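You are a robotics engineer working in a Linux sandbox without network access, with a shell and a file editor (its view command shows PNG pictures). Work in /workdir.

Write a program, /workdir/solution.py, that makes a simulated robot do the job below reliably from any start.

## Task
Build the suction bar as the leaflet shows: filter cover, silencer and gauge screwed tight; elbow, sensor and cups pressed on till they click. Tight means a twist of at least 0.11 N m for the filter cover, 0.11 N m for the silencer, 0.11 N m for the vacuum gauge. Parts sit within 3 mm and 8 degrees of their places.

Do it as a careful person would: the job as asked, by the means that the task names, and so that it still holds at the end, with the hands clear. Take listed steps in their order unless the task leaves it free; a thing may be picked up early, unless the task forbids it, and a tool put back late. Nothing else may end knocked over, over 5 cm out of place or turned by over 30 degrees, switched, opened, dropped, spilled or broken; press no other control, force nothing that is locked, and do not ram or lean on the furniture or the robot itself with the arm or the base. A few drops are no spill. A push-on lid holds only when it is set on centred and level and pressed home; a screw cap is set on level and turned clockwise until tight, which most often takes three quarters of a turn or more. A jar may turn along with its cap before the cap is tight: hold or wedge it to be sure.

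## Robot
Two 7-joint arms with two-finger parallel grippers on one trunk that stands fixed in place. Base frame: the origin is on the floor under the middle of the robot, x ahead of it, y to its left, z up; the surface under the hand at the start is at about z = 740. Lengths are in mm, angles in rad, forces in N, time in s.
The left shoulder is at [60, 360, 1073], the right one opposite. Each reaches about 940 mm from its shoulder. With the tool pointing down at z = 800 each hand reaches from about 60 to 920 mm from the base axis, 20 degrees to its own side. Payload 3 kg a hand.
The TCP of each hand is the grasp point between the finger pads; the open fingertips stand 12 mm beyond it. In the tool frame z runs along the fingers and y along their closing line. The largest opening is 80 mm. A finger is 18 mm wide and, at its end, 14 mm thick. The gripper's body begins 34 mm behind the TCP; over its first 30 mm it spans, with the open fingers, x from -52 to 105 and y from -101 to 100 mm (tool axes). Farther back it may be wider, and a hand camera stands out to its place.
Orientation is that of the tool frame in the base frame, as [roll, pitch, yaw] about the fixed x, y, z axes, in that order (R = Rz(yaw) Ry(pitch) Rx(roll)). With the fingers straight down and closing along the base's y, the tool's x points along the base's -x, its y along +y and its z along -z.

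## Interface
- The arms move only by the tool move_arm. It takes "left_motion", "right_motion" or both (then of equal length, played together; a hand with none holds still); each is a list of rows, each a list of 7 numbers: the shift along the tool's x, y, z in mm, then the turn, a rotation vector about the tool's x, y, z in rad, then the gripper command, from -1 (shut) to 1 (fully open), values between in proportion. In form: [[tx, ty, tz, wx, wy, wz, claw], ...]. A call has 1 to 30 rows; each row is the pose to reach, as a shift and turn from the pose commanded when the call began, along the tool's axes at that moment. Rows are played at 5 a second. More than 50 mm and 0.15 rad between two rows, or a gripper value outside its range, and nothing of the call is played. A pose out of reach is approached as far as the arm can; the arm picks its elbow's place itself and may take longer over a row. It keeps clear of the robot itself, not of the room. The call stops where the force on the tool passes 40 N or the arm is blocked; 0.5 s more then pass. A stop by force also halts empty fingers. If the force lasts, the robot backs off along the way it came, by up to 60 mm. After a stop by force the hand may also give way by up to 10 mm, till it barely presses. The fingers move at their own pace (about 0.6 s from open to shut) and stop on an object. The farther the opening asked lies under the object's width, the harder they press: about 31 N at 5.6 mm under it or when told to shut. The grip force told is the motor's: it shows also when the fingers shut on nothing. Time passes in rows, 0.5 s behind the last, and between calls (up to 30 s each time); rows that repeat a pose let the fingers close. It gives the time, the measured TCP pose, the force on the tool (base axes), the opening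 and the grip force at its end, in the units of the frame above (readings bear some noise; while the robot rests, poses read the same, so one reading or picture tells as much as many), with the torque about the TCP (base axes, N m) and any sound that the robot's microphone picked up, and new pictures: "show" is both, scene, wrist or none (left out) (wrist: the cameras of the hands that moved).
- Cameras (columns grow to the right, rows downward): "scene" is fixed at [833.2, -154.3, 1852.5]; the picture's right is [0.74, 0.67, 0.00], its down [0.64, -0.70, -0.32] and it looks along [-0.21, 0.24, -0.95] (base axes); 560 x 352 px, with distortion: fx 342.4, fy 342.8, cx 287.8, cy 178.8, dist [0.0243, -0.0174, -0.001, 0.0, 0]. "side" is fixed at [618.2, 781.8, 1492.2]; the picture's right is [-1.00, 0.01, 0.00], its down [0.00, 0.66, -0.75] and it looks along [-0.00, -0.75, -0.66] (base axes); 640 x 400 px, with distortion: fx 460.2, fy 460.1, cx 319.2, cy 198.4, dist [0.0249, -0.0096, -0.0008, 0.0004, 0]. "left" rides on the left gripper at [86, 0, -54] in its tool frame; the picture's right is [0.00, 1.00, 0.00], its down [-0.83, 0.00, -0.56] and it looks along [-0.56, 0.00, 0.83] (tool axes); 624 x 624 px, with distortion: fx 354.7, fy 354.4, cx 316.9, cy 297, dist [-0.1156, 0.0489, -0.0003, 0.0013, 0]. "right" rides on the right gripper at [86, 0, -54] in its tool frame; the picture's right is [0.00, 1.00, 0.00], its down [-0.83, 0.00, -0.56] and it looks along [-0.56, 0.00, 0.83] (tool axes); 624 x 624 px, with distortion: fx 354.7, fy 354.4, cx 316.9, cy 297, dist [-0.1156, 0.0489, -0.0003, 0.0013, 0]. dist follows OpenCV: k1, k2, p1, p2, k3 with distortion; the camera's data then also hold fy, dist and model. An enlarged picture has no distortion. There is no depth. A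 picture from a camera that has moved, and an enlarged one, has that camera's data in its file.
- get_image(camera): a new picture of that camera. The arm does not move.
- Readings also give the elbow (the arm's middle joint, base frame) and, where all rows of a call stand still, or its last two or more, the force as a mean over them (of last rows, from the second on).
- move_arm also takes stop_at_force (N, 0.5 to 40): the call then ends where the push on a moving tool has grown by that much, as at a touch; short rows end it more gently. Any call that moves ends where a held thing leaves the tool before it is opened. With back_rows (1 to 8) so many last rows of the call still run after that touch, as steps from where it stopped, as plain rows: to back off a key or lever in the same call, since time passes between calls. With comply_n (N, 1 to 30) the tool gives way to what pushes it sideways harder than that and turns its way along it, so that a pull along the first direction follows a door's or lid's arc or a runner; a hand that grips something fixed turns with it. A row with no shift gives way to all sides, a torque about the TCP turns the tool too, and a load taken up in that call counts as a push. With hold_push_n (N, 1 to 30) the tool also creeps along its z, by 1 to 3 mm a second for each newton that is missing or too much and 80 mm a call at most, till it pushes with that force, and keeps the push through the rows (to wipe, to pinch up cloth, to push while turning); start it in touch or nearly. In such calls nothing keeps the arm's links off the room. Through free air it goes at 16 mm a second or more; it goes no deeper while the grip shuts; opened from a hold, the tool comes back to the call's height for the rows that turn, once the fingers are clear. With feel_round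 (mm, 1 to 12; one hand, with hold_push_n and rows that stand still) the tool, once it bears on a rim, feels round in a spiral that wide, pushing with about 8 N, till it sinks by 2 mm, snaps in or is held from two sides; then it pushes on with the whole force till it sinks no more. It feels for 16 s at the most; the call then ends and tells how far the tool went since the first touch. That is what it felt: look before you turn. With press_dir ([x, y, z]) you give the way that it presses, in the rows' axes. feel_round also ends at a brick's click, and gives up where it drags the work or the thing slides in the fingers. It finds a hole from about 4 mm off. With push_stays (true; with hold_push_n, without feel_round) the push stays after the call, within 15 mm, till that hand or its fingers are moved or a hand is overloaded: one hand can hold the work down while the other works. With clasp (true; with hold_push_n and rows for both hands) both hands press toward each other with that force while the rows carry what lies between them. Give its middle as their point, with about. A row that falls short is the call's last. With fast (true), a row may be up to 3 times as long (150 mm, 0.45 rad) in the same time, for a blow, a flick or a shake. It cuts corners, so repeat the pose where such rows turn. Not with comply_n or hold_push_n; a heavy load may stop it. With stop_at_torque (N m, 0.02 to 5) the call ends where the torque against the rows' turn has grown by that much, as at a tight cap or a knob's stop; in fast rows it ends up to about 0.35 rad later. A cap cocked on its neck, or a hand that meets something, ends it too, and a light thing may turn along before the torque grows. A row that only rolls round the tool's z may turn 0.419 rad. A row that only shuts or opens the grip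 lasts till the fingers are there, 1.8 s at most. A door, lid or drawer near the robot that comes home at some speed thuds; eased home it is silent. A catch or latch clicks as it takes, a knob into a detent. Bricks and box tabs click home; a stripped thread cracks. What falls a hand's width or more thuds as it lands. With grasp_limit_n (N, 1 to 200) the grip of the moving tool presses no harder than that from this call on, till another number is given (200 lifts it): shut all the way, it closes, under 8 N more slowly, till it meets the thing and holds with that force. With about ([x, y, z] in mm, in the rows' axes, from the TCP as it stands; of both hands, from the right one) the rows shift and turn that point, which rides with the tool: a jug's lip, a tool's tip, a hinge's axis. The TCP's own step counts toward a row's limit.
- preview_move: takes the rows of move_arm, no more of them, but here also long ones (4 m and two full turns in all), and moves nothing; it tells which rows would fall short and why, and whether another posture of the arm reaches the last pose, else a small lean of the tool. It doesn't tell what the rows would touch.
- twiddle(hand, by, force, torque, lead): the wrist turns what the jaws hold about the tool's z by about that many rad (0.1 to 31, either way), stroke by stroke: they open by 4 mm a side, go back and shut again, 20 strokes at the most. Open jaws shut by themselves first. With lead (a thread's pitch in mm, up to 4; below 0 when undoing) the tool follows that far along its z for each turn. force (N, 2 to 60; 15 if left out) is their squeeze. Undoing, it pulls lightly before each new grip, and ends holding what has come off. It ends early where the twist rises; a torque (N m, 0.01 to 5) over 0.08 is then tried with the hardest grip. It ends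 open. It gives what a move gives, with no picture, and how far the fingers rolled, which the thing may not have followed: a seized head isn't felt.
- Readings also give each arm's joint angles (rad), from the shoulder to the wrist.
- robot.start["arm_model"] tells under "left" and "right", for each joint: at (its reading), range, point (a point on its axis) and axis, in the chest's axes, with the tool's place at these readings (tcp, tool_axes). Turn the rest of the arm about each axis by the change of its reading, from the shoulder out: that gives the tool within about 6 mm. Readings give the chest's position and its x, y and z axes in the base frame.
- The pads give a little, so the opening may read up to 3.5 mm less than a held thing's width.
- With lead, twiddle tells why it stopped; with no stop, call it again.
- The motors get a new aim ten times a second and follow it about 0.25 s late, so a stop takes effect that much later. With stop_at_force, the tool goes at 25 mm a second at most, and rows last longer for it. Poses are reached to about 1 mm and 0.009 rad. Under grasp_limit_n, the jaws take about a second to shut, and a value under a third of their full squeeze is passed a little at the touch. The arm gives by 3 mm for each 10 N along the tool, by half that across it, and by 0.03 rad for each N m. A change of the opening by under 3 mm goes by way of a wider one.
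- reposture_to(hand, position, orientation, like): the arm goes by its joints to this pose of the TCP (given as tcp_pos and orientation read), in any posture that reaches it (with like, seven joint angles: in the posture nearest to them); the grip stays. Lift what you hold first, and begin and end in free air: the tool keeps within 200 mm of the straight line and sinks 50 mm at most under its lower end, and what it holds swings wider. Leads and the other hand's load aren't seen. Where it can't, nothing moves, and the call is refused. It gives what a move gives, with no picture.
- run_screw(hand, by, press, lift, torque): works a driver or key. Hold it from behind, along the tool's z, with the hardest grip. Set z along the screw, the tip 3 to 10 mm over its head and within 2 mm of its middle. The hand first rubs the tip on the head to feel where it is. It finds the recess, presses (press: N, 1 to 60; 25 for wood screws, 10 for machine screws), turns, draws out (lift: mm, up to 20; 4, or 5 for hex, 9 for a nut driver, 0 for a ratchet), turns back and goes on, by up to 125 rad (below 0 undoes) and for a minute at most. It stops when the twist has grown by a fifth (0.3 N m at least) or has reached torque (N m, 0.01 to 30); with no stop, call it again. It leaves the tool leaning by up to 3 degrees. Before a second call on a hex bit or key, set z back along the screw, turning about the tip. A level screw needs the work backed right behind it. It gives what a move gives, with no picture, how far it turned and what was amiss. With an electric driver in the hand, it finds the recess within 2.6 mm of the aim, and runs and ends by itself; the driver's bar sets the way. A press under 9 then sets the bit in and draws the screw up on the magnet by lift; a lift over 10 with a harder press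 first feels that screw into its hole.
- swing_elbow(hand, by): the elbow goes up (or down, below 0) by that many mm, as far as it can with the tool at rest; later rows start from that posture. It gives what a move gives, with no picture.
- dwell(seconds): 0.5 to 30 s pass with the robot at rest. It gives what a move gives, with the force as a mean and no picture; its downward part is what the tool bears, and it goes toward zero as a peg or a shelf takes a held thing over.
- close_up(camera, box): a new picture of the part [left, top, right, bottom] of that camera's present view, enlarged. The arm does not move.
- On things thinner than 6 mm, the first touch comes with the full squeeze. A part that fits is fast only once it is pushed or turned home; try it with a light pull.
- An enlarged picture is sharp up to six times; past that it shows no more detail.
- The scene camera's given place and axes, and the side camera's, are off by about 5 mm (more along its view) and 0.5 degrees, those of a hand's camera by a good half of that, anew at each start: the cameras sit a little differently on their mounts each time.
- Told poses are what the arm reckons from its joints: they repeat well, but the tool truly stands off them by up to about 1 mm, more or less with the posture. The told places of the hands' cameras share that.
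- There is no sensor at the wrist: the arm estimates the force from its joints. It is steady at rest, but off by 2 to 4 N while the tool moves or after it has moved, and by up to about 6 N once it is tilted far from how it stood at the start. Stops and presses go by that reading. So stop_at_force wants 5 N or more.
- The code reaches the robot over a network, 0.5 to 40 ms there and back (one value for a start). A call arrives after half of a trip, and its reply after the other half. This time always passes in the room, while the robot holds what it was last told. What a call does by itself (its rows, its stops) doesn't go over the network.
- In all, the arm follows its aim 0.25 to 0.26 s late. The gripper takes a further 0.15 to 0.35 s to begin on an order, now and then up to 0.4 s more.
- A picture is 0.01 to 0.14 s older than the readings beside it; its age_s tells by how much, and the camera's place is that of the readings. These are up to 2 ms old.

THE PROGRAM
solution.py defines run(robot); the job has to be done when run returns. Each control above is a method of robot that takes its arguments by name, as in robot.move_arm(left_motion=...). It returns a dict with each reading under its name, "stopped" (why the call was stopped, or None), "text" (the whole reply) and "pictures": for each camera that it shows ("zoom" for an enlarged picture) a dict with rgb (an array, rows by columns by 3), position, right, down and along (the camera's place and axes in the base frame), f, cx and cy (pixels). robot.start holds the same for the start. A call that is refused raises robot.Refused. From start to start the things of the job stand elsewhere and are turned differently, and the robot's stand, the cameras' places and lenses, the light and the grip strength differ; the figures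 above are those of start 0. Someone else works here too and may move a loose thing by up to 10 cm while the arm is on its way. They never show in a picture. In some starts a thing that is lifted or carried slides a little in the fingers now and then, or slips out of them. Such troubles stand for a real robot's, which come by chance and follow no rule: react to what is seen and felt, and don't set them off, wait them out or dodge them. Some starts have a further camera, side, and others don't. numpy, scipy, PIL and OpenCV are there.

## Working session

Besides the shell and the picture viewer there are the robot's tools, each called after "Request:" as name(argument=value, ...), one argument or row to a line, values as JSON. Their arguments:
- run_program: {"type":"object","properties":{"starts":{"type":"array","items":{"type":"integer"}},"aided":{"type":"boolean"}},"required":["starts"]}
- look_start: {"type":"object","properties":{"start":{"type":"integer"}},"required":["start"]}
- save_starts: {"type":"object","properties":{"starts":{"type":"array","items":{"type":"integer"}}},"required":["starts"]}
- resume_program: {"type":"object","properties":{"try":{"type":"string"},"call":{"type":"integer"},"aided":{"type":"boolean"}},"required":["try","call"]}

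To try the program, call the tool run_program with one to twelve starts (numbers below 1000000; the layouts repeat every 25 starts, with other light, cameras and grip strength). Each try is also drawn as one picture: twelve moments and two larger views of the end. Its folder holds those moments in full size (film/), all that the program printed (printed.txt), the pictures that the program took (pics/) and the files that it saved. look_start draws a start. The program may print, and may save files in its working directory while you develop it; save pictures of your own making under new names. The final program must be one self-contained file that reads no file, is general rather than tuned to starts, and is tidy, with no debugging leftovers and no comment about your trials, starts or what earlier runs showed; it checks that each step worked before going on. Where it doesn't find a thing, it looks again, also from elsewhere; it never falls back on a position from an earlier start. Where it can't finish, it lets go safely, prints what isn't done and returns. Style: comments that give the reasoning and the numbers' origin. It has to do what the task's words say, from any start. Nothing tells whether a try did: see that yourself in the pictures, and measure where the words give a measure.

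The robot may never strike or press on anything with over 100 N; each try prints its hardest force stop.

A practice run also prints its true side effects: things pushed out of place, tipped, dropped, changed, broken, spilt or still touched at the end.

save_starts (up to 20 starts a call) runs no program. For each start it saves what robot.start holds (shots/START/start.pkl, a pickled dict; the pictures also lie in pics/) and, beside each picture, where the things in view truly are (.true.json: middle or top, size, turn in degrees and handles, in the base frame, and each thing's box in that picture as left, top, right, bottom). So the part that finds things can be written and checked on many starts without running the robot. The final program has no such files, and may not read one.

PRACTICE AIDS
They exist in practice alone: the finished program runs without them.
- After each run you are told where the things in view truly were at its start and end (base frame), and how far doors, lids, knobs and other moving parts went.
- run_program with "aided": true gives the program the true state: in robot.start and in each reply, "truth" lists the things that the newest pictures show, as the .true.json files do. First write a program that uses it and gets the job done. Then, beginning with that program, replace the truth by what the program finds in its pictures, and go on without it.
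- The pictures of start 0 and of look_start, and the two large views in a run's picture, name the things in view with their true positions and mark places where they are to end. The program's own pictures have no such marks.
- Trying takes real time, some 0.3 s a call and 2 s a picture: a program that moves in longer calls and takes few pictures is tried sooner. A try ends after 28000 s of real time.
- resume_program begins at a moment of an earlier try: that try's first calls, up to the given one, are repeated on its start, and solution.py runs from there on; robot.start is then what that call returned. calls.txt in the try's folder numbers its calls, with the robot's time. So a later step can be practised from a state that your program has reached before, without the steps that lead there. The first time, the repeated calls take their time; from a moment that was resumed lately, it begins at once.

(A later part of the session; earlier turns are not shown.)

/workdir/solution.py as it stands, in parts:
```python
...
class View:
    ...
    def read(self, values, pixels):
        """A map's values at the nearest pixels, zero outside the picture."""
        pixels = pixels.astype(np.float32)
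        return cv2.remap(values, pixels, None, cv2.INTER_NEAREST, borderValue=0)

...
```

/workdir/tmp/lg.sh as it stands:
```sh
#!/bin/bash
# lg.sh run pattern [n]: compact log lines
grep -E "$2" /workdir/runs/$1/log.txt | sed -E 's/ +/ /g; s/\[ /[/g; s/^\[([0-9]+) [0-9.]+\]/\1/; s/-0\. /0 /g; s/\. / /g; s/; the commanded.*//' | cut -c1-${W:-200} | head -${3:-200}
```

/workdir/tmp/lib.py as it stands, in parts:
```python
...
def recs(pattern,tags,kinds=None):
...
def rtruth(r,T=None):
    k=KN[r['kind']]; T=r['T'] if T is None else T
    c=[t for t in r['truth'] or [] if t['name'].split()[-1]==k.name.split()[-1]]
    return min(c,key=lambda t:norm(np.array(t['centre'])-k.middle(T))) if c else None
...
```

```bash
cd /workdir && W=230 tmp/lg.sh 015_start16 '^\[(35[2-9]|36[0-9]|37[0-9]|38[0-3])' | sed 's/stopped in row.*hand)://'; grep -l -r "pop" runs/*/printed.txt runs/*/log.txt runs/*/calls.txt 2>/dev/null
```

```text
352 SEATED sensor True q 0.58 [-0.4 -0.1 -0.6 -0.2 -1.1 1.8] all 0.57 0.42 0.58 0.44 0.30 0.29 
352 == SEAT 14 elbow
352 PLAN left cost 3.8 [616.9 235.4 769.9] [-165.1 0 ] w 28 uplean 0
353 mv r 14 [560.9 -480.4 985.3] yaw 2.57 F [-0.4 0.8 1.1] Mz 0.01 w 37.5 0.0 
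354 mv l 9 [616.5 235.1 821.7] yaw 0.26 F [-0.5 0 -0.6] Mz 0.09 w 42.2 0.0 
355 spot elbow 0.9s 0.73 [618.1 229.3 747.9] s0
355 RELOC elbow 0.73 [618.1 229.3 762.9] [-0.3 -0.3 0 0 0 -4.1] TRUE d [-1.9 -0.2 0.1] tilt 0 vs 0
356 mv l 3 [616.9 235.5 800.1] yaw 0.19 F [0.2 -0.5 0.4] Mz 0.07 w 42.2 0.1 
357 mv l 1 [616.7 235.6 774.3] yaw 0.19 F [-0.2 0.3 1.2] Mz 0.06 w 42.2 0.1 {'stop_at_force': 10.0} 
358 mv l 1 [616.7 235.6 774.3] yaw 0.19 F [0.6 -0.4 -0.5] Mz 0.0 w 27.6 23.3 
359 mv l 2 [616.5 236.1 799.5] yaw 0.19 F [0.1 0.5 -1 ] Mz 0.02 w 27.6 22.7 
360 mv l 10 [789.3 205.7 818 ] yaw -0.01 F [-0.8 0 0.7] Mz 0.07 w 27.6 23.0 
361 LBAR q 0.88 [0.5 0 0.2 0 0 0 ]
362 HELD elbow tool d [0.4 0.2 -0.4 -0.1 0 2.9] q 0.89 0.90 0.90 0.90 free [0.5 0.2 -0.6 -0.1 -0.2 3.2] TRUE d [-3.1 0.5 0 ] tilt 0 vs 0
363 mv l 1 [788.8 205.5 812.2] yaw 0.04 F [-1.2 0.4 -0.9] Mz 0.08 w 27.6 23.0 
364 mv l 1 [789.5 205.8 796.7] yaw 0.04 F [-5.3 1.7 9.4] Mz 0.17 w 27.6 22.5 {'stop_at_force': 14.0} HEARD snap
364 SET foot-home [0.6 0.1 0.5] [-177.4 0.2]
365 mv l 1 [789.6 205.8 796.6] yaw 0.04 F [0 0.2 -0.4] Mz 0.11 w 35.6 0.2 {'grasp_limit_n': 200} HEARD pop
366 mv l 4 [789 206.1 836.7] yaw 0.04 F [-0.3 -0.1 -2.4] Mz 0.05 w 35.6 0.1 
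367 SEATED elbow True q 0.78 [1 0.1 0.7 0 -0.1 2.1] all 0.78 0.66 0.64 0.75 0.31 0.33 TRUE d [-2.1 0.3 -0.6] tilt 0 vs 0
367 == SEAT 15 cup
367 PLAN right cost 0.8 [837.7 -341.1 780.9] [-40 -16.] w 52 uplean -16
368 mv l 12 [559.9 480.6 984.3] yaw 0.49 F [-0.2 -1.6 -0.8] Mz 0.06 w 35.6 0.0 
369 mv r 10 [837.3 -341.4 834.6] yaw 2.44 F [0.8 0.8 1.7] Mz -0.03 w 66.7 0.1 
370 spot cup 0.2s 0.89 [838.7 -339.9 747.7] s0
370 RELOC cup 0.89 [838.7 -340 765.2] [1 1.2 -0.2 0.1 0 0.5] TRUE d [2.3 -1 -0.2] tilt 0 vs 0
371 mv r 4 [838 -340.5 803.6] yaw 2.44 F [-0.5 0.7 0.7] Mz -0.01 w 66.7 0.1 
372 mv r 1 [838 -339.5 783.7] yaw 2.44 F [-0.3 1.8 1.7] Mz -0.02 w 66.7 0.1 {'stop_at_force': 10.0} 
373 mv r 1 [838 -339.3 783.9] yaw 2.44 F [0.1 2 2.2] Mz -0.13 w 49.9 23.0 
374 mv r 2 [837.7 -339.1 808.5] yaw 2.44 F [-0.4 1.4 -0.8] Mz -0.29 w 49.9 22.7 
375 mv r 11 [833.8 -85.7 878.4] yaw 2.79 F [1.3 0.4 1.2] Mz -0.02 w 49.9 23.0 
376 LBAR q 0.46 [0.1 0.3 -2.8 0 0 0 ]
377 HELD cup tool d [0.2 -0.6 0.5 0.1 -0.2 -0.1] q 0.89 0.89 0.61 0.42 free [0.2 -0.6 0.5 0 -0.2 -0.3] TRUE d [1.7 -0.5 0.9] tilt 0 vs 0
378 mv r 1 [834.3 -85.5 871.6] yaw 2.79 F [1.3 2.1 0.5] Mz 0.01 w 49.9 22.7 
379 mv r 1 [834.3 -84.3 857.7] yaw 2.79 F [0.8 4.6 0.6] Mz 0.01 w 49.6 22.7 {'stop_at_force': 14.0} STOP  the force on the tool changed by as much as was asked
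380 mv r 6 [834.3 -84.1 857.2] yaw 2.79 F [-4.4 2.6 15.8] Mz -0.03 w 49.6 22.3 {'stop_at_force': 25.0} 
380 SET foot-home [1 1 0.8] [-20 -16.2]
381 mv r 1 [833.9 -84.1 857.5] yaw 2.79 F [0.6 1.9 -0.1] Mz -0.05 w 58.6 0.0 {'grasp_limit_n': 200} 
382 mv r 4 [833.6 -85.2 896.5] yaw 2.79 F [-0.3 0.8 -0.3] Mz -0.11 w 58.6 0.0 
383 SEATED cup True q 0.58 [-0.5 0.2 -0.3 0.4 1.1 -0.1] all 0.58 0.25 TRUE d [0.1 0.3 1.5] tilt 0 vs 1
383 == SEAT 16 cup
383 PLAN right cost 1.6 [835.8 -263.6 780.9] [10 -22.] w 52 uplean -22
runs/015_start16/log.txt
runs/015_start22/log.txt
```

```bash
cd /workdir && cat > tmp/exp_head.py <<'EOF'
import numpy as np
np.set_printoptions(precision=2,suppress=True,linewidth=200)
def mk(robot,h,name):
    def show(t,r):
        tr=[(x['centre'],x['yaw'],x['tilt']) for x in r.get('truth') or [] if name in x['name'] and abs(x['centre'][0]-r[h+'_tcp_pos'][0])+abs(x['centre'][1]-r[h+'_tcp_pos'][1])<40]
        print(t,'%.1f'%r['clock'],np.array(r[h+'_tcp_pos']),np.array(r[h+'_contact_force']),np.array(r[h+'_moment']),r[h+'_gripper_width'],(r.get('stopped') or '').split('):')[-1][:30],r.get('heard') or '',*tr); return r
    show('start',robot.start)
    return lambda t,rows,**k: show(t,robot.move_arm(**{h+'_motion':rows},**k))
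EOF
cat tmp/exp_head.py - > solution.py <<'EOF'
def run(robot):
    mv=mk(robot,'left','elbow'); c=2*35/80-1
    Z=lambda c:[0,0,0,0,0,0,c]
    mv('wait',[Z(-1)]*8,show='wrist')
    r=mv('open',[Z(c)],show='wrist'); print(r['text'][-300:])
    mv('shut',[Z(-1)])
    mv('pull',[[0,0,-1*(i+1),0,0,0,-1] for i in range(6)],stop_at_force=5,show='wrist')
    mv('push',[[0,0,1.5*(i+1),0,0,0,-1] for i in range(8)],stop_at_force=14,show='wrist')
    mv('open',[Z(c)],show='wrist')
    mv('up',[[0,0,-30,0,0,0,c]],show='wrist')
EOF
```

```text
(no output)
```

Request:
resume_program(
  try="015_start16",
  call=364,
  aided=true,
)

```text
start 16: the program ran to its end; ended at 545 s after 7 calls; force stops 0; side effects: none; picture: runs/018_start16/film.png
truly, at the start (base frame, mm): coil spring middle [611.0, 371.0, 763.0], turned -87.0 degrees; brass bush middle [614.0, 320.0, 757.0], turned -87.0 degrees; coil spring middle [657.0, 374.0, 763.0], turned -87.0 degrees; brass bush middle [660.0, 322.0, 757.0], turned -87.0 degrees; coil spring middle [703.0, 377.0, 763.0], turned -87.0 degrees; brass bush middle [706.0, 325.0, 757.0], turned -87.0 degrees; coil spring middle [749.0, 379.0, 763.0], turned -87.0 degrees; brass bush middle [752.0, 327.0, 757.0], turned -87.0 degrees; white filter middle [630.0, 171.0, 761.0], turned -76.0 degrees; ejector cartridge middle [659.0, 55.0, 766.0], turned -76.0 degrees; suction cup middle [838.0, -263.0, 765.0], turned -88.0 degrees; suction cup middle [928.0, -260.0, 765.0], turned -88.0 degrees; suction cup middle [841.0, -341.0, 765.0], turned -88.0 degrees; suction cup middle [931.0, -338.0, 765.0], turned -88.0 degrees; air elbow middle [615.0, 235.0, 763.0], turned -76.0 degrees; filter cover middle [645.0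, 113.0, 769.0], turned -76.0 degrees
truly, at the end (base frame, mm): coil spring middle [834.0, 185.0, 789.0], turned -95.0 degrees; brass bush middle [834.0, 185.0, 813.0], turned -87.0 degrees; coil spring middle [834.0, 95.0, 789.0], turned -107.0 degrees; brass bush middle [834.0, 96.0, 813.0], turned -106.0 degrees; coil spring middle [834.0, 5.0, 789.0], turned -105.0 degrees; brass bush middle [834.0, 5.0, 813.0], turned -107.0 degrees; coil spring middle [833.0, -85.0, 789.0], turned -113.0 degrees; brass bush middle [834.0, -85.0, 813.0], turned -127.0 degrees; white filter middle [788.0, 132.0, 793.0], turned -45.0 degrees; ejector cartridge middle [788.0, 50.0, 788.0], turned -66.0 degrees; suction cup middle [838.0, -263.0, 765.0], turned -88.0 degrees; suction cup middle [928.0, -260.0, 765.0], turned -88.0 degrees; suction cup middle [841.0, -341.0, 765.0], turned -88.0 degrees; suction cup middle [931.0, -338.0, 765.0], turned -88.0 degrees; air elbow middle [788.0, 206.0, 785.0], turned -85.0 degrees; filter cover middle [788.0, 132.0, 792.0], turned 150.0 degrees
start 535.9 [789.3 205.9 796.6] [-5.3  1.7  9.4] [-0.09  0.05  0.17] 27.6  snap ([787.0, 206.0, 785.0], -85.0, 0)
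wait 538.0 [789.3 205.9 796.5] [-4.9  1.5  8.8] [-0.17  0.05  0.22] 27.6   ([787.0, 206.0, 785.0], -85.0, 0)
open 539.6 [789.3 205.9 796.5] [ 0.3 -0.3 -0.3] [0.   0.04 0.11] 35.6   ([787.0, 206.0, 785.0], -84.0, 0)
.5
right_gripper_force: 0.1
right_joint angles: [0.028, 0.012, -0.262, 2.293, -0.002, 0.834, 0.344]
right_elbow: [143.8, -378.9, 1387.9]
left joints allow a turn about the tool's z of: [1.047, -5.236]
chest position: [0.0, -0.1, 1072.9]
chest axes: [[1.0, 0.0, 0.0], [0.0, 1.0, 0.0], [0.0, 0.0, 1.0]]
shut 540.8 [789.3 205.9 796.5] [ 0.1 -0.2 -0.2] [0.04 0.02 0.12] 27.6   ([787.0, 206.0, 785.0], -84.0, 0)
pull 541.7 [789.3 205.9 796.5] [-0.2 -0.3 -1.1] [0.   0.04 0.19] 27.6  the force on the tool changed  ([787.0, 206.0, 785.0], -85.0, 0)
push 543.5 [789.6 205.8 796.4] [ 0.6 -0.1 -1. ] [0.03 0.11 0.16] 27.6  the force on the tool changed pop ([788.0, 206.0, 785.0], -85.0, 0)
open 544.7 [789.2 205.4 796.3] [-0.1 -1.  -1.1] [0.12 0.02 0.17] 35.6   ([788.0, 206.0, 785.0], -85.0, 0)
up 545.4 [788.8 205.7 825.5] [-0.4 -0.1 -0.6] [ 0.05 -0.17  0.06] 35.6   ([788.0, 206.0, 785.0], -85.0, 0)
```

```bash
cd /workdir && cat tmp/exp_head.py - > solution.py <<'EOF'
def run(robot):
    mv0=mk(robot,'left','elbow'); c=2*35/80-1
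    def mv(*a,**k):
        r=mv0(*a,**k)
        if r.get('heard'): print('   ',repr(r['heard']),[l for l in r['text'].split('\n') if 'heard' in l or 'pop' in l])
        return r
    Z=lambda c:[0,0,0,0,0,0,c]
    def line(d,n): return [[0,0,d*(i+1)/n,0,0,0,-1] for i in range(n)]
    mv('pull 2',line(-2,3)+line(-2,1)*2)
    mv('pull 4',line(-2,3)+line(-2,1)*2)
    mv('pull 6',line(-2,3)+line(-2,1)*2,show='wrist')
    for i in range(7): mv('push %d'%(2*i-4),line(2,3)+line(2,1)*2)
    for i in range(9): mv('pull %d'%(2*i-6),line(-2,3)+line(-2,1)*2)
    mv('push',line(16,10),stop_at_force=14,show='wrist')
    mv('open',[Z(c)],show='wrist')
    mv('up',[[0,0,-30,0,0,0,c]],show='wrist')
EOF
```

```text
(no output)
```

Request:
resume_program(
  try="018_start16",
  call=369,
  aided=true,
)

```text
start 16: the program ran to its end; ended at 578 s after 22 calls; force stops 0; side effects: none; picture: runs/019_start16/film.png
truly, at the start (base frame, mm): coil spring middle [611.0, 371.0, 763.0], turned -87.0 degrees; brass bush middle [614.0, 320.0, 757.0], turned -87.0 degrees; coil spring middle [657.0, 374.0, 763.0], turned -87.0 degrees; brass bush middle [660.0, 322.0, 757.0], turned -87.0 degrees; coil spring middle [703.0, 377.0, 763.0], turned -87.0 degrees; brass bush middle [706.0, 325.0, 757.0], turned -87.0 degrees; coil spring middle [749.0, 379.0, 763.0], turned -87.0 degrees; brass bush middle [752.0, 327.0, 757.0], turned -87.0 degrees; white filter middle [630.0, 171.0, 761.0], turned -76.0 degrees; ejector cartridge middle [659.0, 55.0, 766.0], turned -76.0 degrees; suction cup middle [838.0, -263.0, 765.0], turned -88.0 degrees; suction cup middle [928.0, -260.0, 765.0], turned -88.0 degrees; suction cup middle [841.0, -341.0, 765.0],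 turned -88.0 degrees; suction cup middle [931.0, -338.0, 765.0], turned -88.0 degrees; air elbow middle [615.0, 235.0, 763.0], turned -76.0 degrees; filter cover middle [645.0, 113.0, 769.0], turned -76.0 degrees
truly, at the end (base frame, mm): coil spring middle [834.0, 185.0, 789.0], turned -95.0 degrees; brass bush middle [834.0, 185.0, 813.0], turned -87.0 degrees; coil spring middle [834.0, 95.0, 789.0], turned -107.0 degrees; brass bush middle [834.0, 96.0, 813.0], turned -106.0 degrees; coil spring middle [834.0, 5.0, 789.0], turned -105.0 degrees; brass bush middle [834.0, 5.0, 813.0], turned -107.0 degrees; coil spring middle [833.0, -85.0, 789.0], turned -113.0 degrees; brass bush middle [834.0, -85.0, 813.0], turned -127.0 degrees; suction cup middle [838.0, -263.0, 765.0], turned -88.0 degrees; suction cup middle [928.0, -260.0, 765.0], turned -88.0 degrees; suction cup middle [841.0, -341.0, 765.0], turned -88.0 degrees; suction cup middle [931.0, -338.0, 765.0], turned -88.0 degrees; air elbow middle [787.0, 206.0, 785.0], turned -85.0 degrees; filter cover middle [788.0, 132.0, 792.0], turned 150.0 degrees; silencer middle [788.0, 50.0, 798.0], turned 29.0 degrees; vacuum gauge middle [788.0, -32.0, 789.0], turned -65.0 degrees
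0.16] 27.6   ([787.0, 206.0, 786.0], -85.0, 0)
pull 4 546.6 [789.4 205.5 799.5] [ 0.7  0.  -1.6] [0.02 0.15 0.15] 27.6   ([787.0, 206.0, 788.0], -85.0, 0)
pull 6 548.2 [789.3 205.6 802.2] [-0.5  0.2 -2.3] [0.03 0.01 0.14] 27.6   ([787.0, 206.0, 791.0], -85.0, 0)
push -4 549.7 [789.3 205.5 800. ] [ 0.  -0.2 -1. ] [0.07 0.05 0.17] 27.6   ([787.0, 206.0, 788.0], -85.0, 0)
push -2 551.2 [789.4 205.6 797.5] [ 1.4  0.2 -0.6] [0.02 0.2  0.18] 27.6   ([787.0, 206.0, 786.0], -85.0, 0)
push 0 552.8 [789.5 205.5 797.3] [1.9 0.  1.5] [0.03 0.23 0.19] 27.6   ([788.0, 206.0, 786.0], -85.0, 0)
push 2 554.3 [789.5 205.9 796.6] [-1.1 -0.2  4.2] [-0.01  0.1   0.24] 27.6  snap ([787.0, 206.0, 785.0], -85.0, 0)
    'snap' ['heard: snap']
push 4 555.8 [789.5 205.9 796.6] [-3.7  0.2  7.6] [0.1  0.   0.36] 27.6   ([787.0, 206.0, 785.0], -85.0, 0)
push 6 557.4 [789.6 205.9 796.6] [-6.5  0.7 11.6] [ 0.06 -0.07  0.2 ] 27.6   ([787.0, 206.0, 785.0], -85.0, 0)
push 8 558.9 [789.6 205.9 796.6] [-7.   2.1 14.7] [ 0.07 -0.08  0.25] 27.6   ([787.0, 206.0, 785.0], -85.0, 0)
pull -6 560.4 [789.6 205.9 796.6] [-5.9  2.2 13.1] [ 0.03 -0.04  0.2 ] 27.6   ([787.0, 206.0, 785.0], -85.0, 0)
pull -4 562.1 [789.6 205.9 796.6] [-3.   0.4  9.2] [0.09 0.   0.12] 27.6   ([787.0, 206.0, 785.0], -85.0, 0)
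pull -2 563.6 [789.6 205.9 796.6] [-3.6  0.   7.4] [ 0.05 -0.07  0.19] 27.6   ([787.0, 206.0, 785.0], -85.0, 0)
pull 0 565.1 [789.6 205.9 796.5] [-1.3 -0.2  3.9] [ 0.07 -0.06  0.14] 27.6  pop ([787.0, 206.0, 785.0], -85.0, 0)
    'pop' ['heard: pop']
pull 2 566.6 [789.1 205.8 798. ] [-0.3 -0.8 -1. ] [ 0.11 -0.02  0.12] 27.6   ([787.0, 206.0, 786.0], -85.0, 0)
pull 4 568.2 [789.2 205.7 799.8] [-0.2 -0.2 -1.4] [ 0.04 -0.05  0.1 ] 27.6   ([787.0, 206.0, 789.0], -85.0, 0)
pull 6 569.7 [789.3 205.8 801.9] [-1.2  0.4 -2. ] [-0.02 -0.16  0.09] 27.6   ([787.0, 206.0, 791.0], -85.0, 0)
pull 8 571.2 [789.3 205.7 804.1] [-1.8  0.1 -2. ] [ 0.01 -0.2   0.07] 27.6   ([787.0, 206.0, 793.0], -85.0, 0)
pull 10 572.8 [789.2 205.7 805.9] [-1.5  0.3 -0.8] [-0.03 -0.14  0.1 ] 27.6   ([787.0, 206.0, 795.0], -85.0, 0)
push 575.6 [789.6 205.9 796.5] [-0.4 -0.3  0.1] [-0.01 -0.06  0.16] 27.6  the force on the tool changed snap ([787.0, 206.0, 785.0], -85.0, 0)
    'snap' ['heard: snap']
open 576.8 [789.6 205.9 796.4] [ 0.2 -0.3  0.4] [-0.03  0.05  0.13] 35.6  pop ([787.0, 206.0, 785.0], -85.0, 0)
    'pop' ['heard: pop']
up 577.7 [789.2 205.5 826.3] [-0.2  0.3  0.4] [ 0.05 -0.14  0.05] 35.6   ([787.0, 206.0, 785.0], -85.0, 0)
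```

```bash
cd /workdir && python - <<'EOF'
exec(open('/workdir/tmp/lib.py').read())
for r in recs('015*',('seated',),['elbow','cup']): print(r['run'],r['n'],r['kind'],{k:v for k,v in rtruth(r).items() if k in('centre','yaw','tilt')})
print(rtruth(r))
EOF
cat tmp/exp_head.py - > solution.py <<'EOF'
def run(robot):
    c=2*35/80-1
    def mv(t,rows,**k):
        r=robot.move_arm(left_motion=rows,**k); print(t,'%.1f'%r['left_tcp_pos'][2],'F%.0f'%r['left_contact_force'][2],'S' if r['stopped'] else '',(r.get('heard') or '').upper(),end=' | '); return r
    Z=lambda c:[0,0,0,0,0,0,c]
    def line(d,n): return [[0,0,d*(i+1)/n,0,0,0,-1] for i in range(n)]
    mv('shut',[Z(-1)]); r=mv('up',line(-5,2)); print()
    for turn in (0,0.087,0.05):
        r=mv('turn',[[0,0,0,0,0,turn,-1]],about=[0,6,0],show='wrist'); print([(x['centre'],x['yaw']) for x in r['truth'] if 'elbow' in x['name']],r['left_contact_force'])
        for f in (8,14,14,22):
            mv('push%d'%f,line(16,10),stop_at_force=f); mv('open',[Z(c)]); mv('shut',[Z(-1)])
            r=mv('pull',line(-5,5),stop_at_force=5)
            if r['stopped']:
                for i in range(9):
                    r=mv('p',line(-2,3))
                    if r.get('heard') or r['left_tcp_pos'][2]>799: break
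            print()
EOF
grep -n "" runs/019_start16/calls.txt | tail -3
```

```text
015_1 363 elbow {'centre': [787.0, 206.0, 785.0], 'yaw': -84.0, 'tilt': 0}
015_1 378 cup {'centre': [834.0, -86.0, 840.0], 'yaw': -67.0, 'tilt': 0}
015_1 392 cup {'centre': [834.0, 4.0, 840.0], 'yaw': -57.0, 'tilt': 0}
015_1 406 cup {'centre': [834.0, 95.0, 840.0], 'yaw': -7.0, 'tilt': 0}
015_1 432 cup {'centre': [834.0, 185.0, 840.0], 'yaw': -46.0, 'tilt': 0}
015_16 367 elbow {'centre': [788.0, 206.0, 785.0], 'yaw': -85.0, 'tilt': 0}
015_16 383 cup {'centre': [834.0, -86.0, 841.0], 'yaw': -68.0, 'tilt': 0}
015_16 397 cup {'centre': [834.0, 5.0, 840.0], 'yaw': -69.0, 'tilt': 0}
015_16 412 cup {'centre': [834.0, 95.0, 840.0], 'yaw': -59.0, 'tilt': 0}
015_16 438 cup {'centre': [834.0, 186.0, 840.0], 'yaw': -39.0, 'tilt': 0}
015_22 447 elbow {'centre': [787.0, 206.0, 785.0], 'yaw': -84.0, 'tilt': 0}
015_22 462 cup {'centre': [834.0, -86.0, 840.0], 'yaw': -44.0, 'tilt': 0}
015_22 476 cup {'centre': [834.0, 5.0, 840.0], 'yaw': -33.0, 'tilt': 0}
015_22 491 cup {'centre': [834.0, 95.0, 840.0], 'yaw': 26.0, 'tilt': 0}
015_22 517 cup {'centre': [834.0, 186.0, 840.0], 'yaw': -3.0, 'tilt': 0}
{'name': 'suction cup', 'centre': [834.0, 186.0, 840.0], 'size': [52.0, 52.0, 35.0], 'yaw': -3.0, 'tilt': 0, 'foot_top_z': [822.0, 857.0]}
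389:389 575.6 s move_arm
390:390 576.8 s move_arm
391:391 577.7 s move_arm
```

Request:
resume_program(
  try="019_start16",
  call=390,
  aided=true,
)

```text
start 16: the program ran to its end; ended at 670 s after 66 calls; force stops 0; side effects: bar elbow is still touched; picture: runs/020_start16/film.png
truly, at the start (base frame, mm): coil spring middle [611.0, 371.0, 763.0], turned -87.0 degrees; brass bush middle [614.0, 320.0, 757.0], turned -87.0 degrees; coil spring middle [657.0, 374.0, 763.0], turned -87.0 degrees; brass bush middle [660.0, 322.0, 757.0], turned -87.0 degrees; coil spring middle [703.0, 377.0, 763.0], turned -87.0 degrees; brass bush middle [706.0, 325.0, 757.0], turned -87.0 degrees; coil spring middle [749.0, 379.0, 763.0], turned -87.0 degrees; brass bush middle [752.0, 327.0, 757.0], turned -87.0 degrees; white filter middle [630.0, 171.0, 761.0], turned -76.0 degrees; ejector cartridge middle [659.0, 55.0, 766.0], turned -76.0 degrees; suction cup middle [838.0, -263.0, 765.0], turned -88.0 degrees; suction cup middle [928.0, -260.0, 765.0], turned -88.0 degrees; suction cup middle [841.0, -341.0, 765.0], turned -88.0 degrees; suction cup middle [931.0, -338.0, 765.0], turned -88.0 degrees; air elbow middle [615.0, 235.0, 763.0], turned -76.0 degrees; filter cover middle [645.0, 113.0, 769.0], turned -76.0 degrees
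truly, at the end (base frame, mm): coil spring middle [834.0, 185.0, 789.0], turned -95.0 degrees; brass bush middle [834.0, 185.0, 813.0], turned -87.0 degrees; coil spring middle [834.0, 95.0, 789.0], turned -107.0 degrees; brass bush middle [834.0, 96.0, 813.0], turned -106.0 degrees; coil spring middle [834.0, 5.0, 789.0], turned -105.0 degrees; brass bush middle [834.0, 5.0, 813.0], turned -107.0 degrees; coil spring middle [833.0, -85.0, 789.0], turned -113.0 degrees; brass bush middle [834.0, -85.0, 813.0], turned -127.0 degrees; suction cup middle [838.0, -263.0, 765.0], turned -88.0 degrees; suction cup middle [928.0, -260.0, 765.0], turned -88.0 degrees; suction cup middle [841.0, -341.0, 765.0], turned -88.0 degrees; suction cup middle [931.0, -338.0, 765.0], turned -88.0 degrees; air elbow middle [789.0, 206.0, 789.0], turned -95.0 degrees; filter cover middle [788.0, 132.0, 792.0], turned 150.0 degrees; silencer middle [788.0, 50.0, 798.0], turned 29.0 degrees; vacuum gauge middle [788.0, -32.0, 789.0], turned -65.0 degrees
shut 796.3 F1   | up 800.8 F-1   | 
turn 801.1 F-2   | [([787.0, 206.0, 790.0], -85.0)] [-0.9, 0.1, -2.0]
push8 796.5 F0 S  | open 796.6 F0   | shut 796.6 F-0   | pull 801.4 F-1   | 
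push14 796.4 F0 S SNAP | open 796.3 F0   | shut 796.5 F-0   | pull 800.9 F-1  POP | 
push14 796.2 F0 S SNAP | open 796.1 F-1   | shut 796.1 F-1  POP | pull 797.4 F1 S  | p 798.2 F-1   | p 800.7 F-1   | 
push22 796.0 F4 S SNAP | open 795.7 F1   | shut 795.7 F0   | pull 795.8 F0 S  | p 795.8 F-4   | p 800.5 F-2  POP | 
turn 800.5 F-1   | [([788.0, 206.0, 790.0], -90.0)] [0.4, -0.4, -1.2]
push8 796.1 F0 S SNAP | open 796.1 F0  POP | shut 796.1 F1  SNAP | pull 800.5 F-1  POP | 
push14 796.0 F1 S  | open 796.0 F1   | shut 796.0 F-0  SNAP | pull 796.8 F1 S POP | p 798.0 F-2   | p 800.6 F-1   | 
push14 796.0 F0 S SNAP | open 795.7 F-0   | shut 795.4 F0   | pull 800.7 F-1  POP | 
push22 794.7 F1 S SNAP | open 794.7 F-0   | shut 794.7 F-1   | pull 799.5 F-2  POP | 
turn 799.6 F-2   | [([788.0, 206.0, 790.0], -95.0)] [-0.3, -0.4, -2.4]
push8 794.9 F-2 S SNAP | open 794.8 F-2  POP | shut 794.7 F-2  SNAP | pull 799.1 F-2  POP | 
push14 794.8 F-0 S SNAP | open 794.8 F-1   | shut 794.8 F-1   | pull 795.8 F-0 S POP | p 796.2 F-2   | p 798.3 F-2   | p 800.4 F-1   | 
push14 794.5 F1 S SNAP | open 794.5 F1   | shut 794.5 F1   | pull 794.5 F1 S  | p 794.5 F-3   | p 800.1 F-1  POP | 
push22 793.2 F1 S SNAP | open 793.0 F1   | shut 793.0 F0   | pull 793.1 F0 S  | p 793.1 F-4   | p 796.9 F-1  POP |
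```

```bash
cd /workdir && ls && cat mk.sh && wc -l src/* && cat src/g_job.py
```

```text
mk.sh
pics
runs
shots
solution.py
src
start0
tmp
#!/bin/bash
# mk.sh [tail files]: join the sources into solution.py
cd /workdir
python - "$@" <<'PY'
import sys,glob
s='\n\n\n'.join(open(f).read().strip('\n') for f in sorted(glob.glob('src/[a-z]_*.py')))+'\n'
for f in sys.argv[1:]: s+=open(f).read()
open('solution.py','w').write(s); compile(s,'solution.py','exec'); print(s.count('\n'),'lines')
PY
  242 src/a_geom.py
  191 src/b_models.py
  422 src/c_vision.py
  193 src/d_hand.py
  171 src/e_plan.py
  211 src/f_bench.py
  281 src/g_job.py
 1711 total
# ------------------------------------------------------------------- the job

HOVER = 10.0   # a held part waits this far over its seat while both are measured
TOUCH = 10.0   # N; well over the 2 to 4 N by which the force reading drifts in a move
PRESS = 25.0   # N; the pads begin to slide on a part at about this push
TWIST = 0.17   # N m; the 0.11 asked for, and more than the 0.05 by which the reading drifts in a turn
ATTEMPTS = 10  # for each part; setting it down for a better hold counts as one


class Job:
    """The steps of the work."""

    def __init__(self, robot):
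        self.robot, self.bench = robot, Bench(robot)
        self.grasp = None  # from the moment a hand goes for a part till it has let go of it

    def check_hold(self):
        if not self.grasp.firm:
            raise Trouble(f"it is not in the fingers, which are {self.grasp.hand.width:.0f} mm apart")

    def pick(self, grasp, destination):
        """Go to a part, look where exactly it is, and grip it."""
        bench, hand, part = self.bench, grasp.hand, grasp.part
        # If anything goes amiss from here on, the part has to be looked for again.
        bench.loose.remove(part)
        bench.trail[part.kind], self.grasp = [part.middle], grasp
        hand.opening = grasp.width + APPROACH
        bench.go(hand, raised(grasp.stance, 50))
        if part.seat is None:
            bench.relocate(hand, part)
            grasp = plan_grasp(hand, part, destination, bench.obstacles())
            if grasp is None:
                raise Trouble(f"the {hand.name} hand has no room to take it")
            self.grasp, hand.opening = grasp, grasp.width + APPROACH
        change = grasp.stance - hand.stance
        if norm(change[:2]) > 6 or norm(change[3:]) > 0.25:
            bench.go(hand, raised(grasp.stance, 50))
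        top = apply(part.T, part.kind.shape.cloud)[:, 2].max()
        # Whether a fallen part lies on a tray is better felt than seen.
        doubt = 0 if part.upright else TRAY
        if (hand.move(raised(grasp.stance, top + 18 - grasp.stance[2]), pace=10)
                or hand.move(raised(grasp.stance, -doubt), stop_at_force=TOUCH)):
            if hand.stance[2] > grasp.stance[2] + doubt + 2.5:
                raise Trouble("the hand touched something on its way down")
            hand.move(raised(hand.stance, 1.5))
        hand.jaws(0)
        self.check_hold()
        # The pads have drawn the part to the middle between them.
        held = inverse(hand.T) @ part.T
        grasp.held = pose((0, grasp.held[1, 3] - held[1, 3], 0)) @ held
        if part.seat is None:
            hand.move(raised(hand.stance, 25), pace=13)
            self.check_hold()
            if part.kind.stand and part.upright and part.T[2, 3] > bench.table + TRAY / 2:
                bench.scenery = np.vstack([bench.scenery, apply(part.T, part.kind.stand.cloud)])

    def carry(self, stance):
        grasp = self.grasp
        self.bench.trail[grasp.part.kind] = list(np.linspace(grasp.hand.stance[:3], stance[:3], 9))
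        hanging = norm(apply(grasp.held, grasp.part.kind.shape.cloud) - PINCH * UP).max()
        self.bench.go(grasp.hand, stance, hanging)
        self.check_hold()

    def let_go(self):
        grasp, self.grasp = self.grasp, None
        hand = grasp.hand
        hand.jaws(max(grasp.width + PLAY, hand.opening or hand.width + PLAY), grasp_limit_n=200)
        hand.move(raised(hand.stance, 40), pace=15)

    def set_down(self, destination):
        """Put the held part on a free spot, to be taken again from there."""
        bench, grasp = self.bench, self.grasp
        hand, kind = grasp.hand, grasp.part.kind
        bench.measure_held(grasp)
        choices = destination(grasp.held, hand.stance[4])
        _, stance = easiest(hand, choices, grasp.width + PLAY, bench.obstacles(), hand.stance)
        if stance is None:
            raise Trouble("there is no place to set it down")
        self.carry(raised(stance, TRAY + HOVER))
        hand.move(raised(stance, -4), pace=3, stop_at_force=0.7 * TOUCH)
        self.check_hold()
        bench.loose.append(Part(kind, grasp.carried))
        self.let_go()

    def set_on(self, seat):
        """Bring the held part over its seat, line it up by sight and lower it. Gives the seat as seen."""
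        bench, grasp = self.bench, self.grasp
        hand, obstacles = grasp.hand, bench.obstacles()
        opening = grasp.width + PLAY
        _, stance = easiest(hand, onto_seat(seat, bench.bar)(grasp.held, None), opening, obstacles, hand.stance)
        if stance is None:
            raise Trouble("as it sits in the fingers, it cannot be brought to its seat")
        if grasp.part.seat is seat:
            stance = hand.stance
        else:
            if seat.joint == "screw":
                stance[3], _ = longest_stroke(hand, stance, opening, obstacles)
            self.carry(raised(stance, seat.way + HOVER - seat.drop))
        for trial in range(3):
            home = bench.local_bar(grasp) @ pose((*seat.at, seat.home))
            bench.measure_held(grasp)
            stances = hand.unwound(placings(seat.kind, grasp.held, home, stance[3:4]))
            stance = stances[np.abs(stances[:, 3] - stance[3]).argmin()]
            if easiest(hand, [(0, [raised(stance, seat.drop + 2)])], opening, obstacles, stance)[1] is None:
                raise Trouble("it has moved too far in the fingers")
            if grasp.part.seat is None:
                hand.move(raised(stance, seat.way + 4))
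            # A slim part may swing in the pads if it is rubbed on a rim, so it is first measured again.
            if self.lower(seat, stance, may_feel=trial > 0 or seat.joint != "slide"):
                grasp.part.seat = seat
                return home
            grasp.part.seat = None
            hand.move(raised(stance, seat.way + HOVER), pace=5, stop_at_force=PRESS)
            self.check_hold()
        raise Trouble("it does not go onto its seat")

    def lower(self, seat, stance, may_feel):
        """Lower the held part toward the stance that has it home. Gives whether it has gone on."""
        hand, clicks = self.grasp.hand, self.grasp.hand.clicks
        thread = THREAD_TURNS * seat.lead

        def short():
            return hand.stance[2] - stance[2]

        def down_to(height, pace, force):
            here = hand.stance_of(hand.aim)
            return hand.move(raised(here, min(0, stance[2] + height - here[2])), pace=pace, stop_at_force=force)

        # A stop takes effect 0.25 s late, so the rim is met slowly.
        stopped = down_to(seat.way - 7, 1.5, TOUCH)
        if seat.joint == "screw" and not stopped:
            stopped = down_to(thread - 1.5, 3, TOUCH) or short() > thread + 1.2
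        if stopped and may_feel and hand.clicks == clicks:
            self.check_hold()
            hand.feel(TOUCH)
        if seat.joint == "slide" and short() < seat.way - 3:
            down_to(seat.drop, 5, TOUCH + 4)
        # The arm gives 3 mm for each 10 N, so to press it aims beyond the place.
        for force in (TOUCH + 4, PRESS):
            if seat.joint == "click" and hand.clicks == clicks and short() < seat.way - 2:
                down_to(-0.4 * force, 2, force)
        self.check_hold()
        return {"slide": short() < seat.way - 8, "screw": short() < thread + 2.5,
                "click": hand.clicks > clicks or short() < 1}[seat.joint]

    def screw(self, seat, home):
        """Turn the part that has been set on clockwise, stroke by stroke, till it is tight."""
        hand, opening = self.grasp.hand, self.grasp.width + PLAY
        whole, turned, stops = 2 * np.pi * THREAD_TURNS, 0.0, 0

        def on_thread(heading, turned):
            left = seat.lead * max(0, whole - turned) / (2 * np.pi)
            return np.array([*apply(home, (seat.kind.pinches[0].height + left) * UP), heading, 0])

        first, last = longest_stroke(hand, on_thread(0, whole), opening, self.bench.obstacles())
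        hand.jaws(opening)
        hand.move(on_thread(first, 0))
        while turned < whole + 12:
            if hand.opening:
                # The pads slip at about 0.25 N m under 15 N, which spares the thread like a clutch.
                hand.jaws(0, grasp_limit_n=15 if turned < whole + 4 else 22)
                self.check_hold()
            start, free = hand.stance[3], whole - 1.5 - turned
            if stops == 2:
                # After a stop the arm eases back a little, so the last turn is one without a stop.
                hand.roll_to(on_thread(start - 0.35, turned), pace=0.06)
                return
            if free > 0.3:  # fast while the thread is sure to run free
                end = max(last, start - free)
                hand.roll_to(raised(on_thread(end, turned + start - end), -0.7))
            else:
                stopped = hand.roll_to(on_thread(last, turned + start - last), pace=0.1, stop_at_torque=TWIST)
                stops = 0 if not stopped else stops + 1 if start - hand.stance[3] < 0.4 else 1
            turned += start - hand.stance[3]
            if "crack" in hand.heard:
                raise Trouble("its thread cracked")
            if hand.stance[3] - last < 0.6:
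                hand.jaws(opening)
                if hand.roll_to(on_thread(first, turned)):
                    raise Trouble("the open hand touched something as it turned back")
        raise Trouble("it does not get tight")

    def check_seat(self, hand, seat, fastened):
        """Look whether a seat's part is in its place; if it does not seem so, look again from the side."""
        bench = self.bench
        part = bench.inspect(hand, seat)
        if not bench.in_place(part):
            bench.gaze(hand, seat.kind.middle(bench.home(seat)), 170, turn=1.2)
            part = bench.inspect(hand, seat)
        if fastened and bench.in_place(part):
            bench.fitted[seat] = part
        elif part:
            bench.loose.append(part)

    def plan(self, parts, destination):
        grasps = [plan_grasp(hand, part, destination, self.bench.obstacles(part))
                  for part in parts for hand in self.bench.hands]
        # The nearer parts go first, as the farther seats need the lean that reaches the farther parts.
        return min(filter(None, grasps), key=lambda grasp: grasp.cost + grasp.stance[0] / 100, default=None)

    def attempt(self, seat, first):
        """Fit a part to a seat or, where no hold allows that, put it where one does."""
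        bench, kind = self.bench, seat.kind
        if bench.missing(kind):
            bench.search(kind, fallen=not first)
        parts = [part for part in bench.loose if part.kind is kind]
        # What is half on, or has fallen, comes first, as it may be in the way.
        parts = [part for part in parts if part.seat is seat] or [part for part in parts if not part.upright] or parts
        if not parts:
            raise Trouble("it is nowhere to be seen")
        destination = onto_seat(seat, bench.bar)
        grasp = self.plan(parts, destination)
        if grasp is None:
            destination = onto_spots(parts[0], bench.free_spots(parts[0]))
            grasp = self.plan(parts[:1], destination)
            if grasp is None:
                bench.loose.remove(parts[0])
                raise Trouble("no hand can take it where it lies")
            self.pick(grasp, destination)
            self.set_down(destination)
            return
        self.pick(grasp, destination)
        home = self.set_on(seat)
        if seat.joint == "screw":
            self.screw(seat, home)
        self.let_go()
        self.check_seat(grasp.hand, seat, fastened=True)
        if seat not in bench.fitted:
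            raise Trouble("it is not seen in its place")

    def recover(self, seat):
        """After trouble: empty the hand without dropping anything, and see what is on the seat."""
        bench, grasp = self.bench, self.grasp
        if grasp is None:
            return
        hand, part = grasp.hand, grasp.part
        if grasp.firm and part.seat is None:
            try:
                return self.set_down(onto_spots(part, bench.free_spots(part)))
            except Trouble:
                if grasp.firm:
                    hand.move(raised(hand.stance, bench.table - hand.stance[2]), stop_at_force=TOUCH)
        self.let_go()
        if norm(hand.stance[:2] - bench.home(seat)[:2, 3]) < 20:
            self.check_seat(hand, seat, fastened=seat.joint == "slide")

    def build(self):
        troubles = Trouble, self.robot.Refused
        try:
            self.bench.survey(height=230)
        except troubles as trouble:
            print(f"Looking again from higher up: {trouble}.")
            self.bench.survey(height=300)
        for seat in SEATS:
            for number in range(ATTEMPTS):
                try:
                    self.attempt(seat, first=number == 0)
                except troubles as trouble:
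                    print(f"Trouble with the {seat.kind.name}: {trouble}.")
                    self.recover(seat)
                if seat in self.bench.fitted:
                    break
            else:
                raise Trouble(f"the {seat.kind.name} could not be fitted, and the later steps build on it")

    def withdraw(self):
        if self.grasp:
            self.let_go()
        for hand in self.bench.hands:
            self.bench.park(hand)


def run(robot):
    job = Job(robot)
    for step in (job.build, job.withdraw):
        try:
            step()
        except (Trouble, robot.Refused) as trouble:
            print(f"Stopped: {trouble}.")
    undone = [seat.kind.name for seat in SEATS if seat not in job.bench.fitted]
    print(f"Not fitted: {', '.join(undone)}." if undone else "The suction bar is built.")
```

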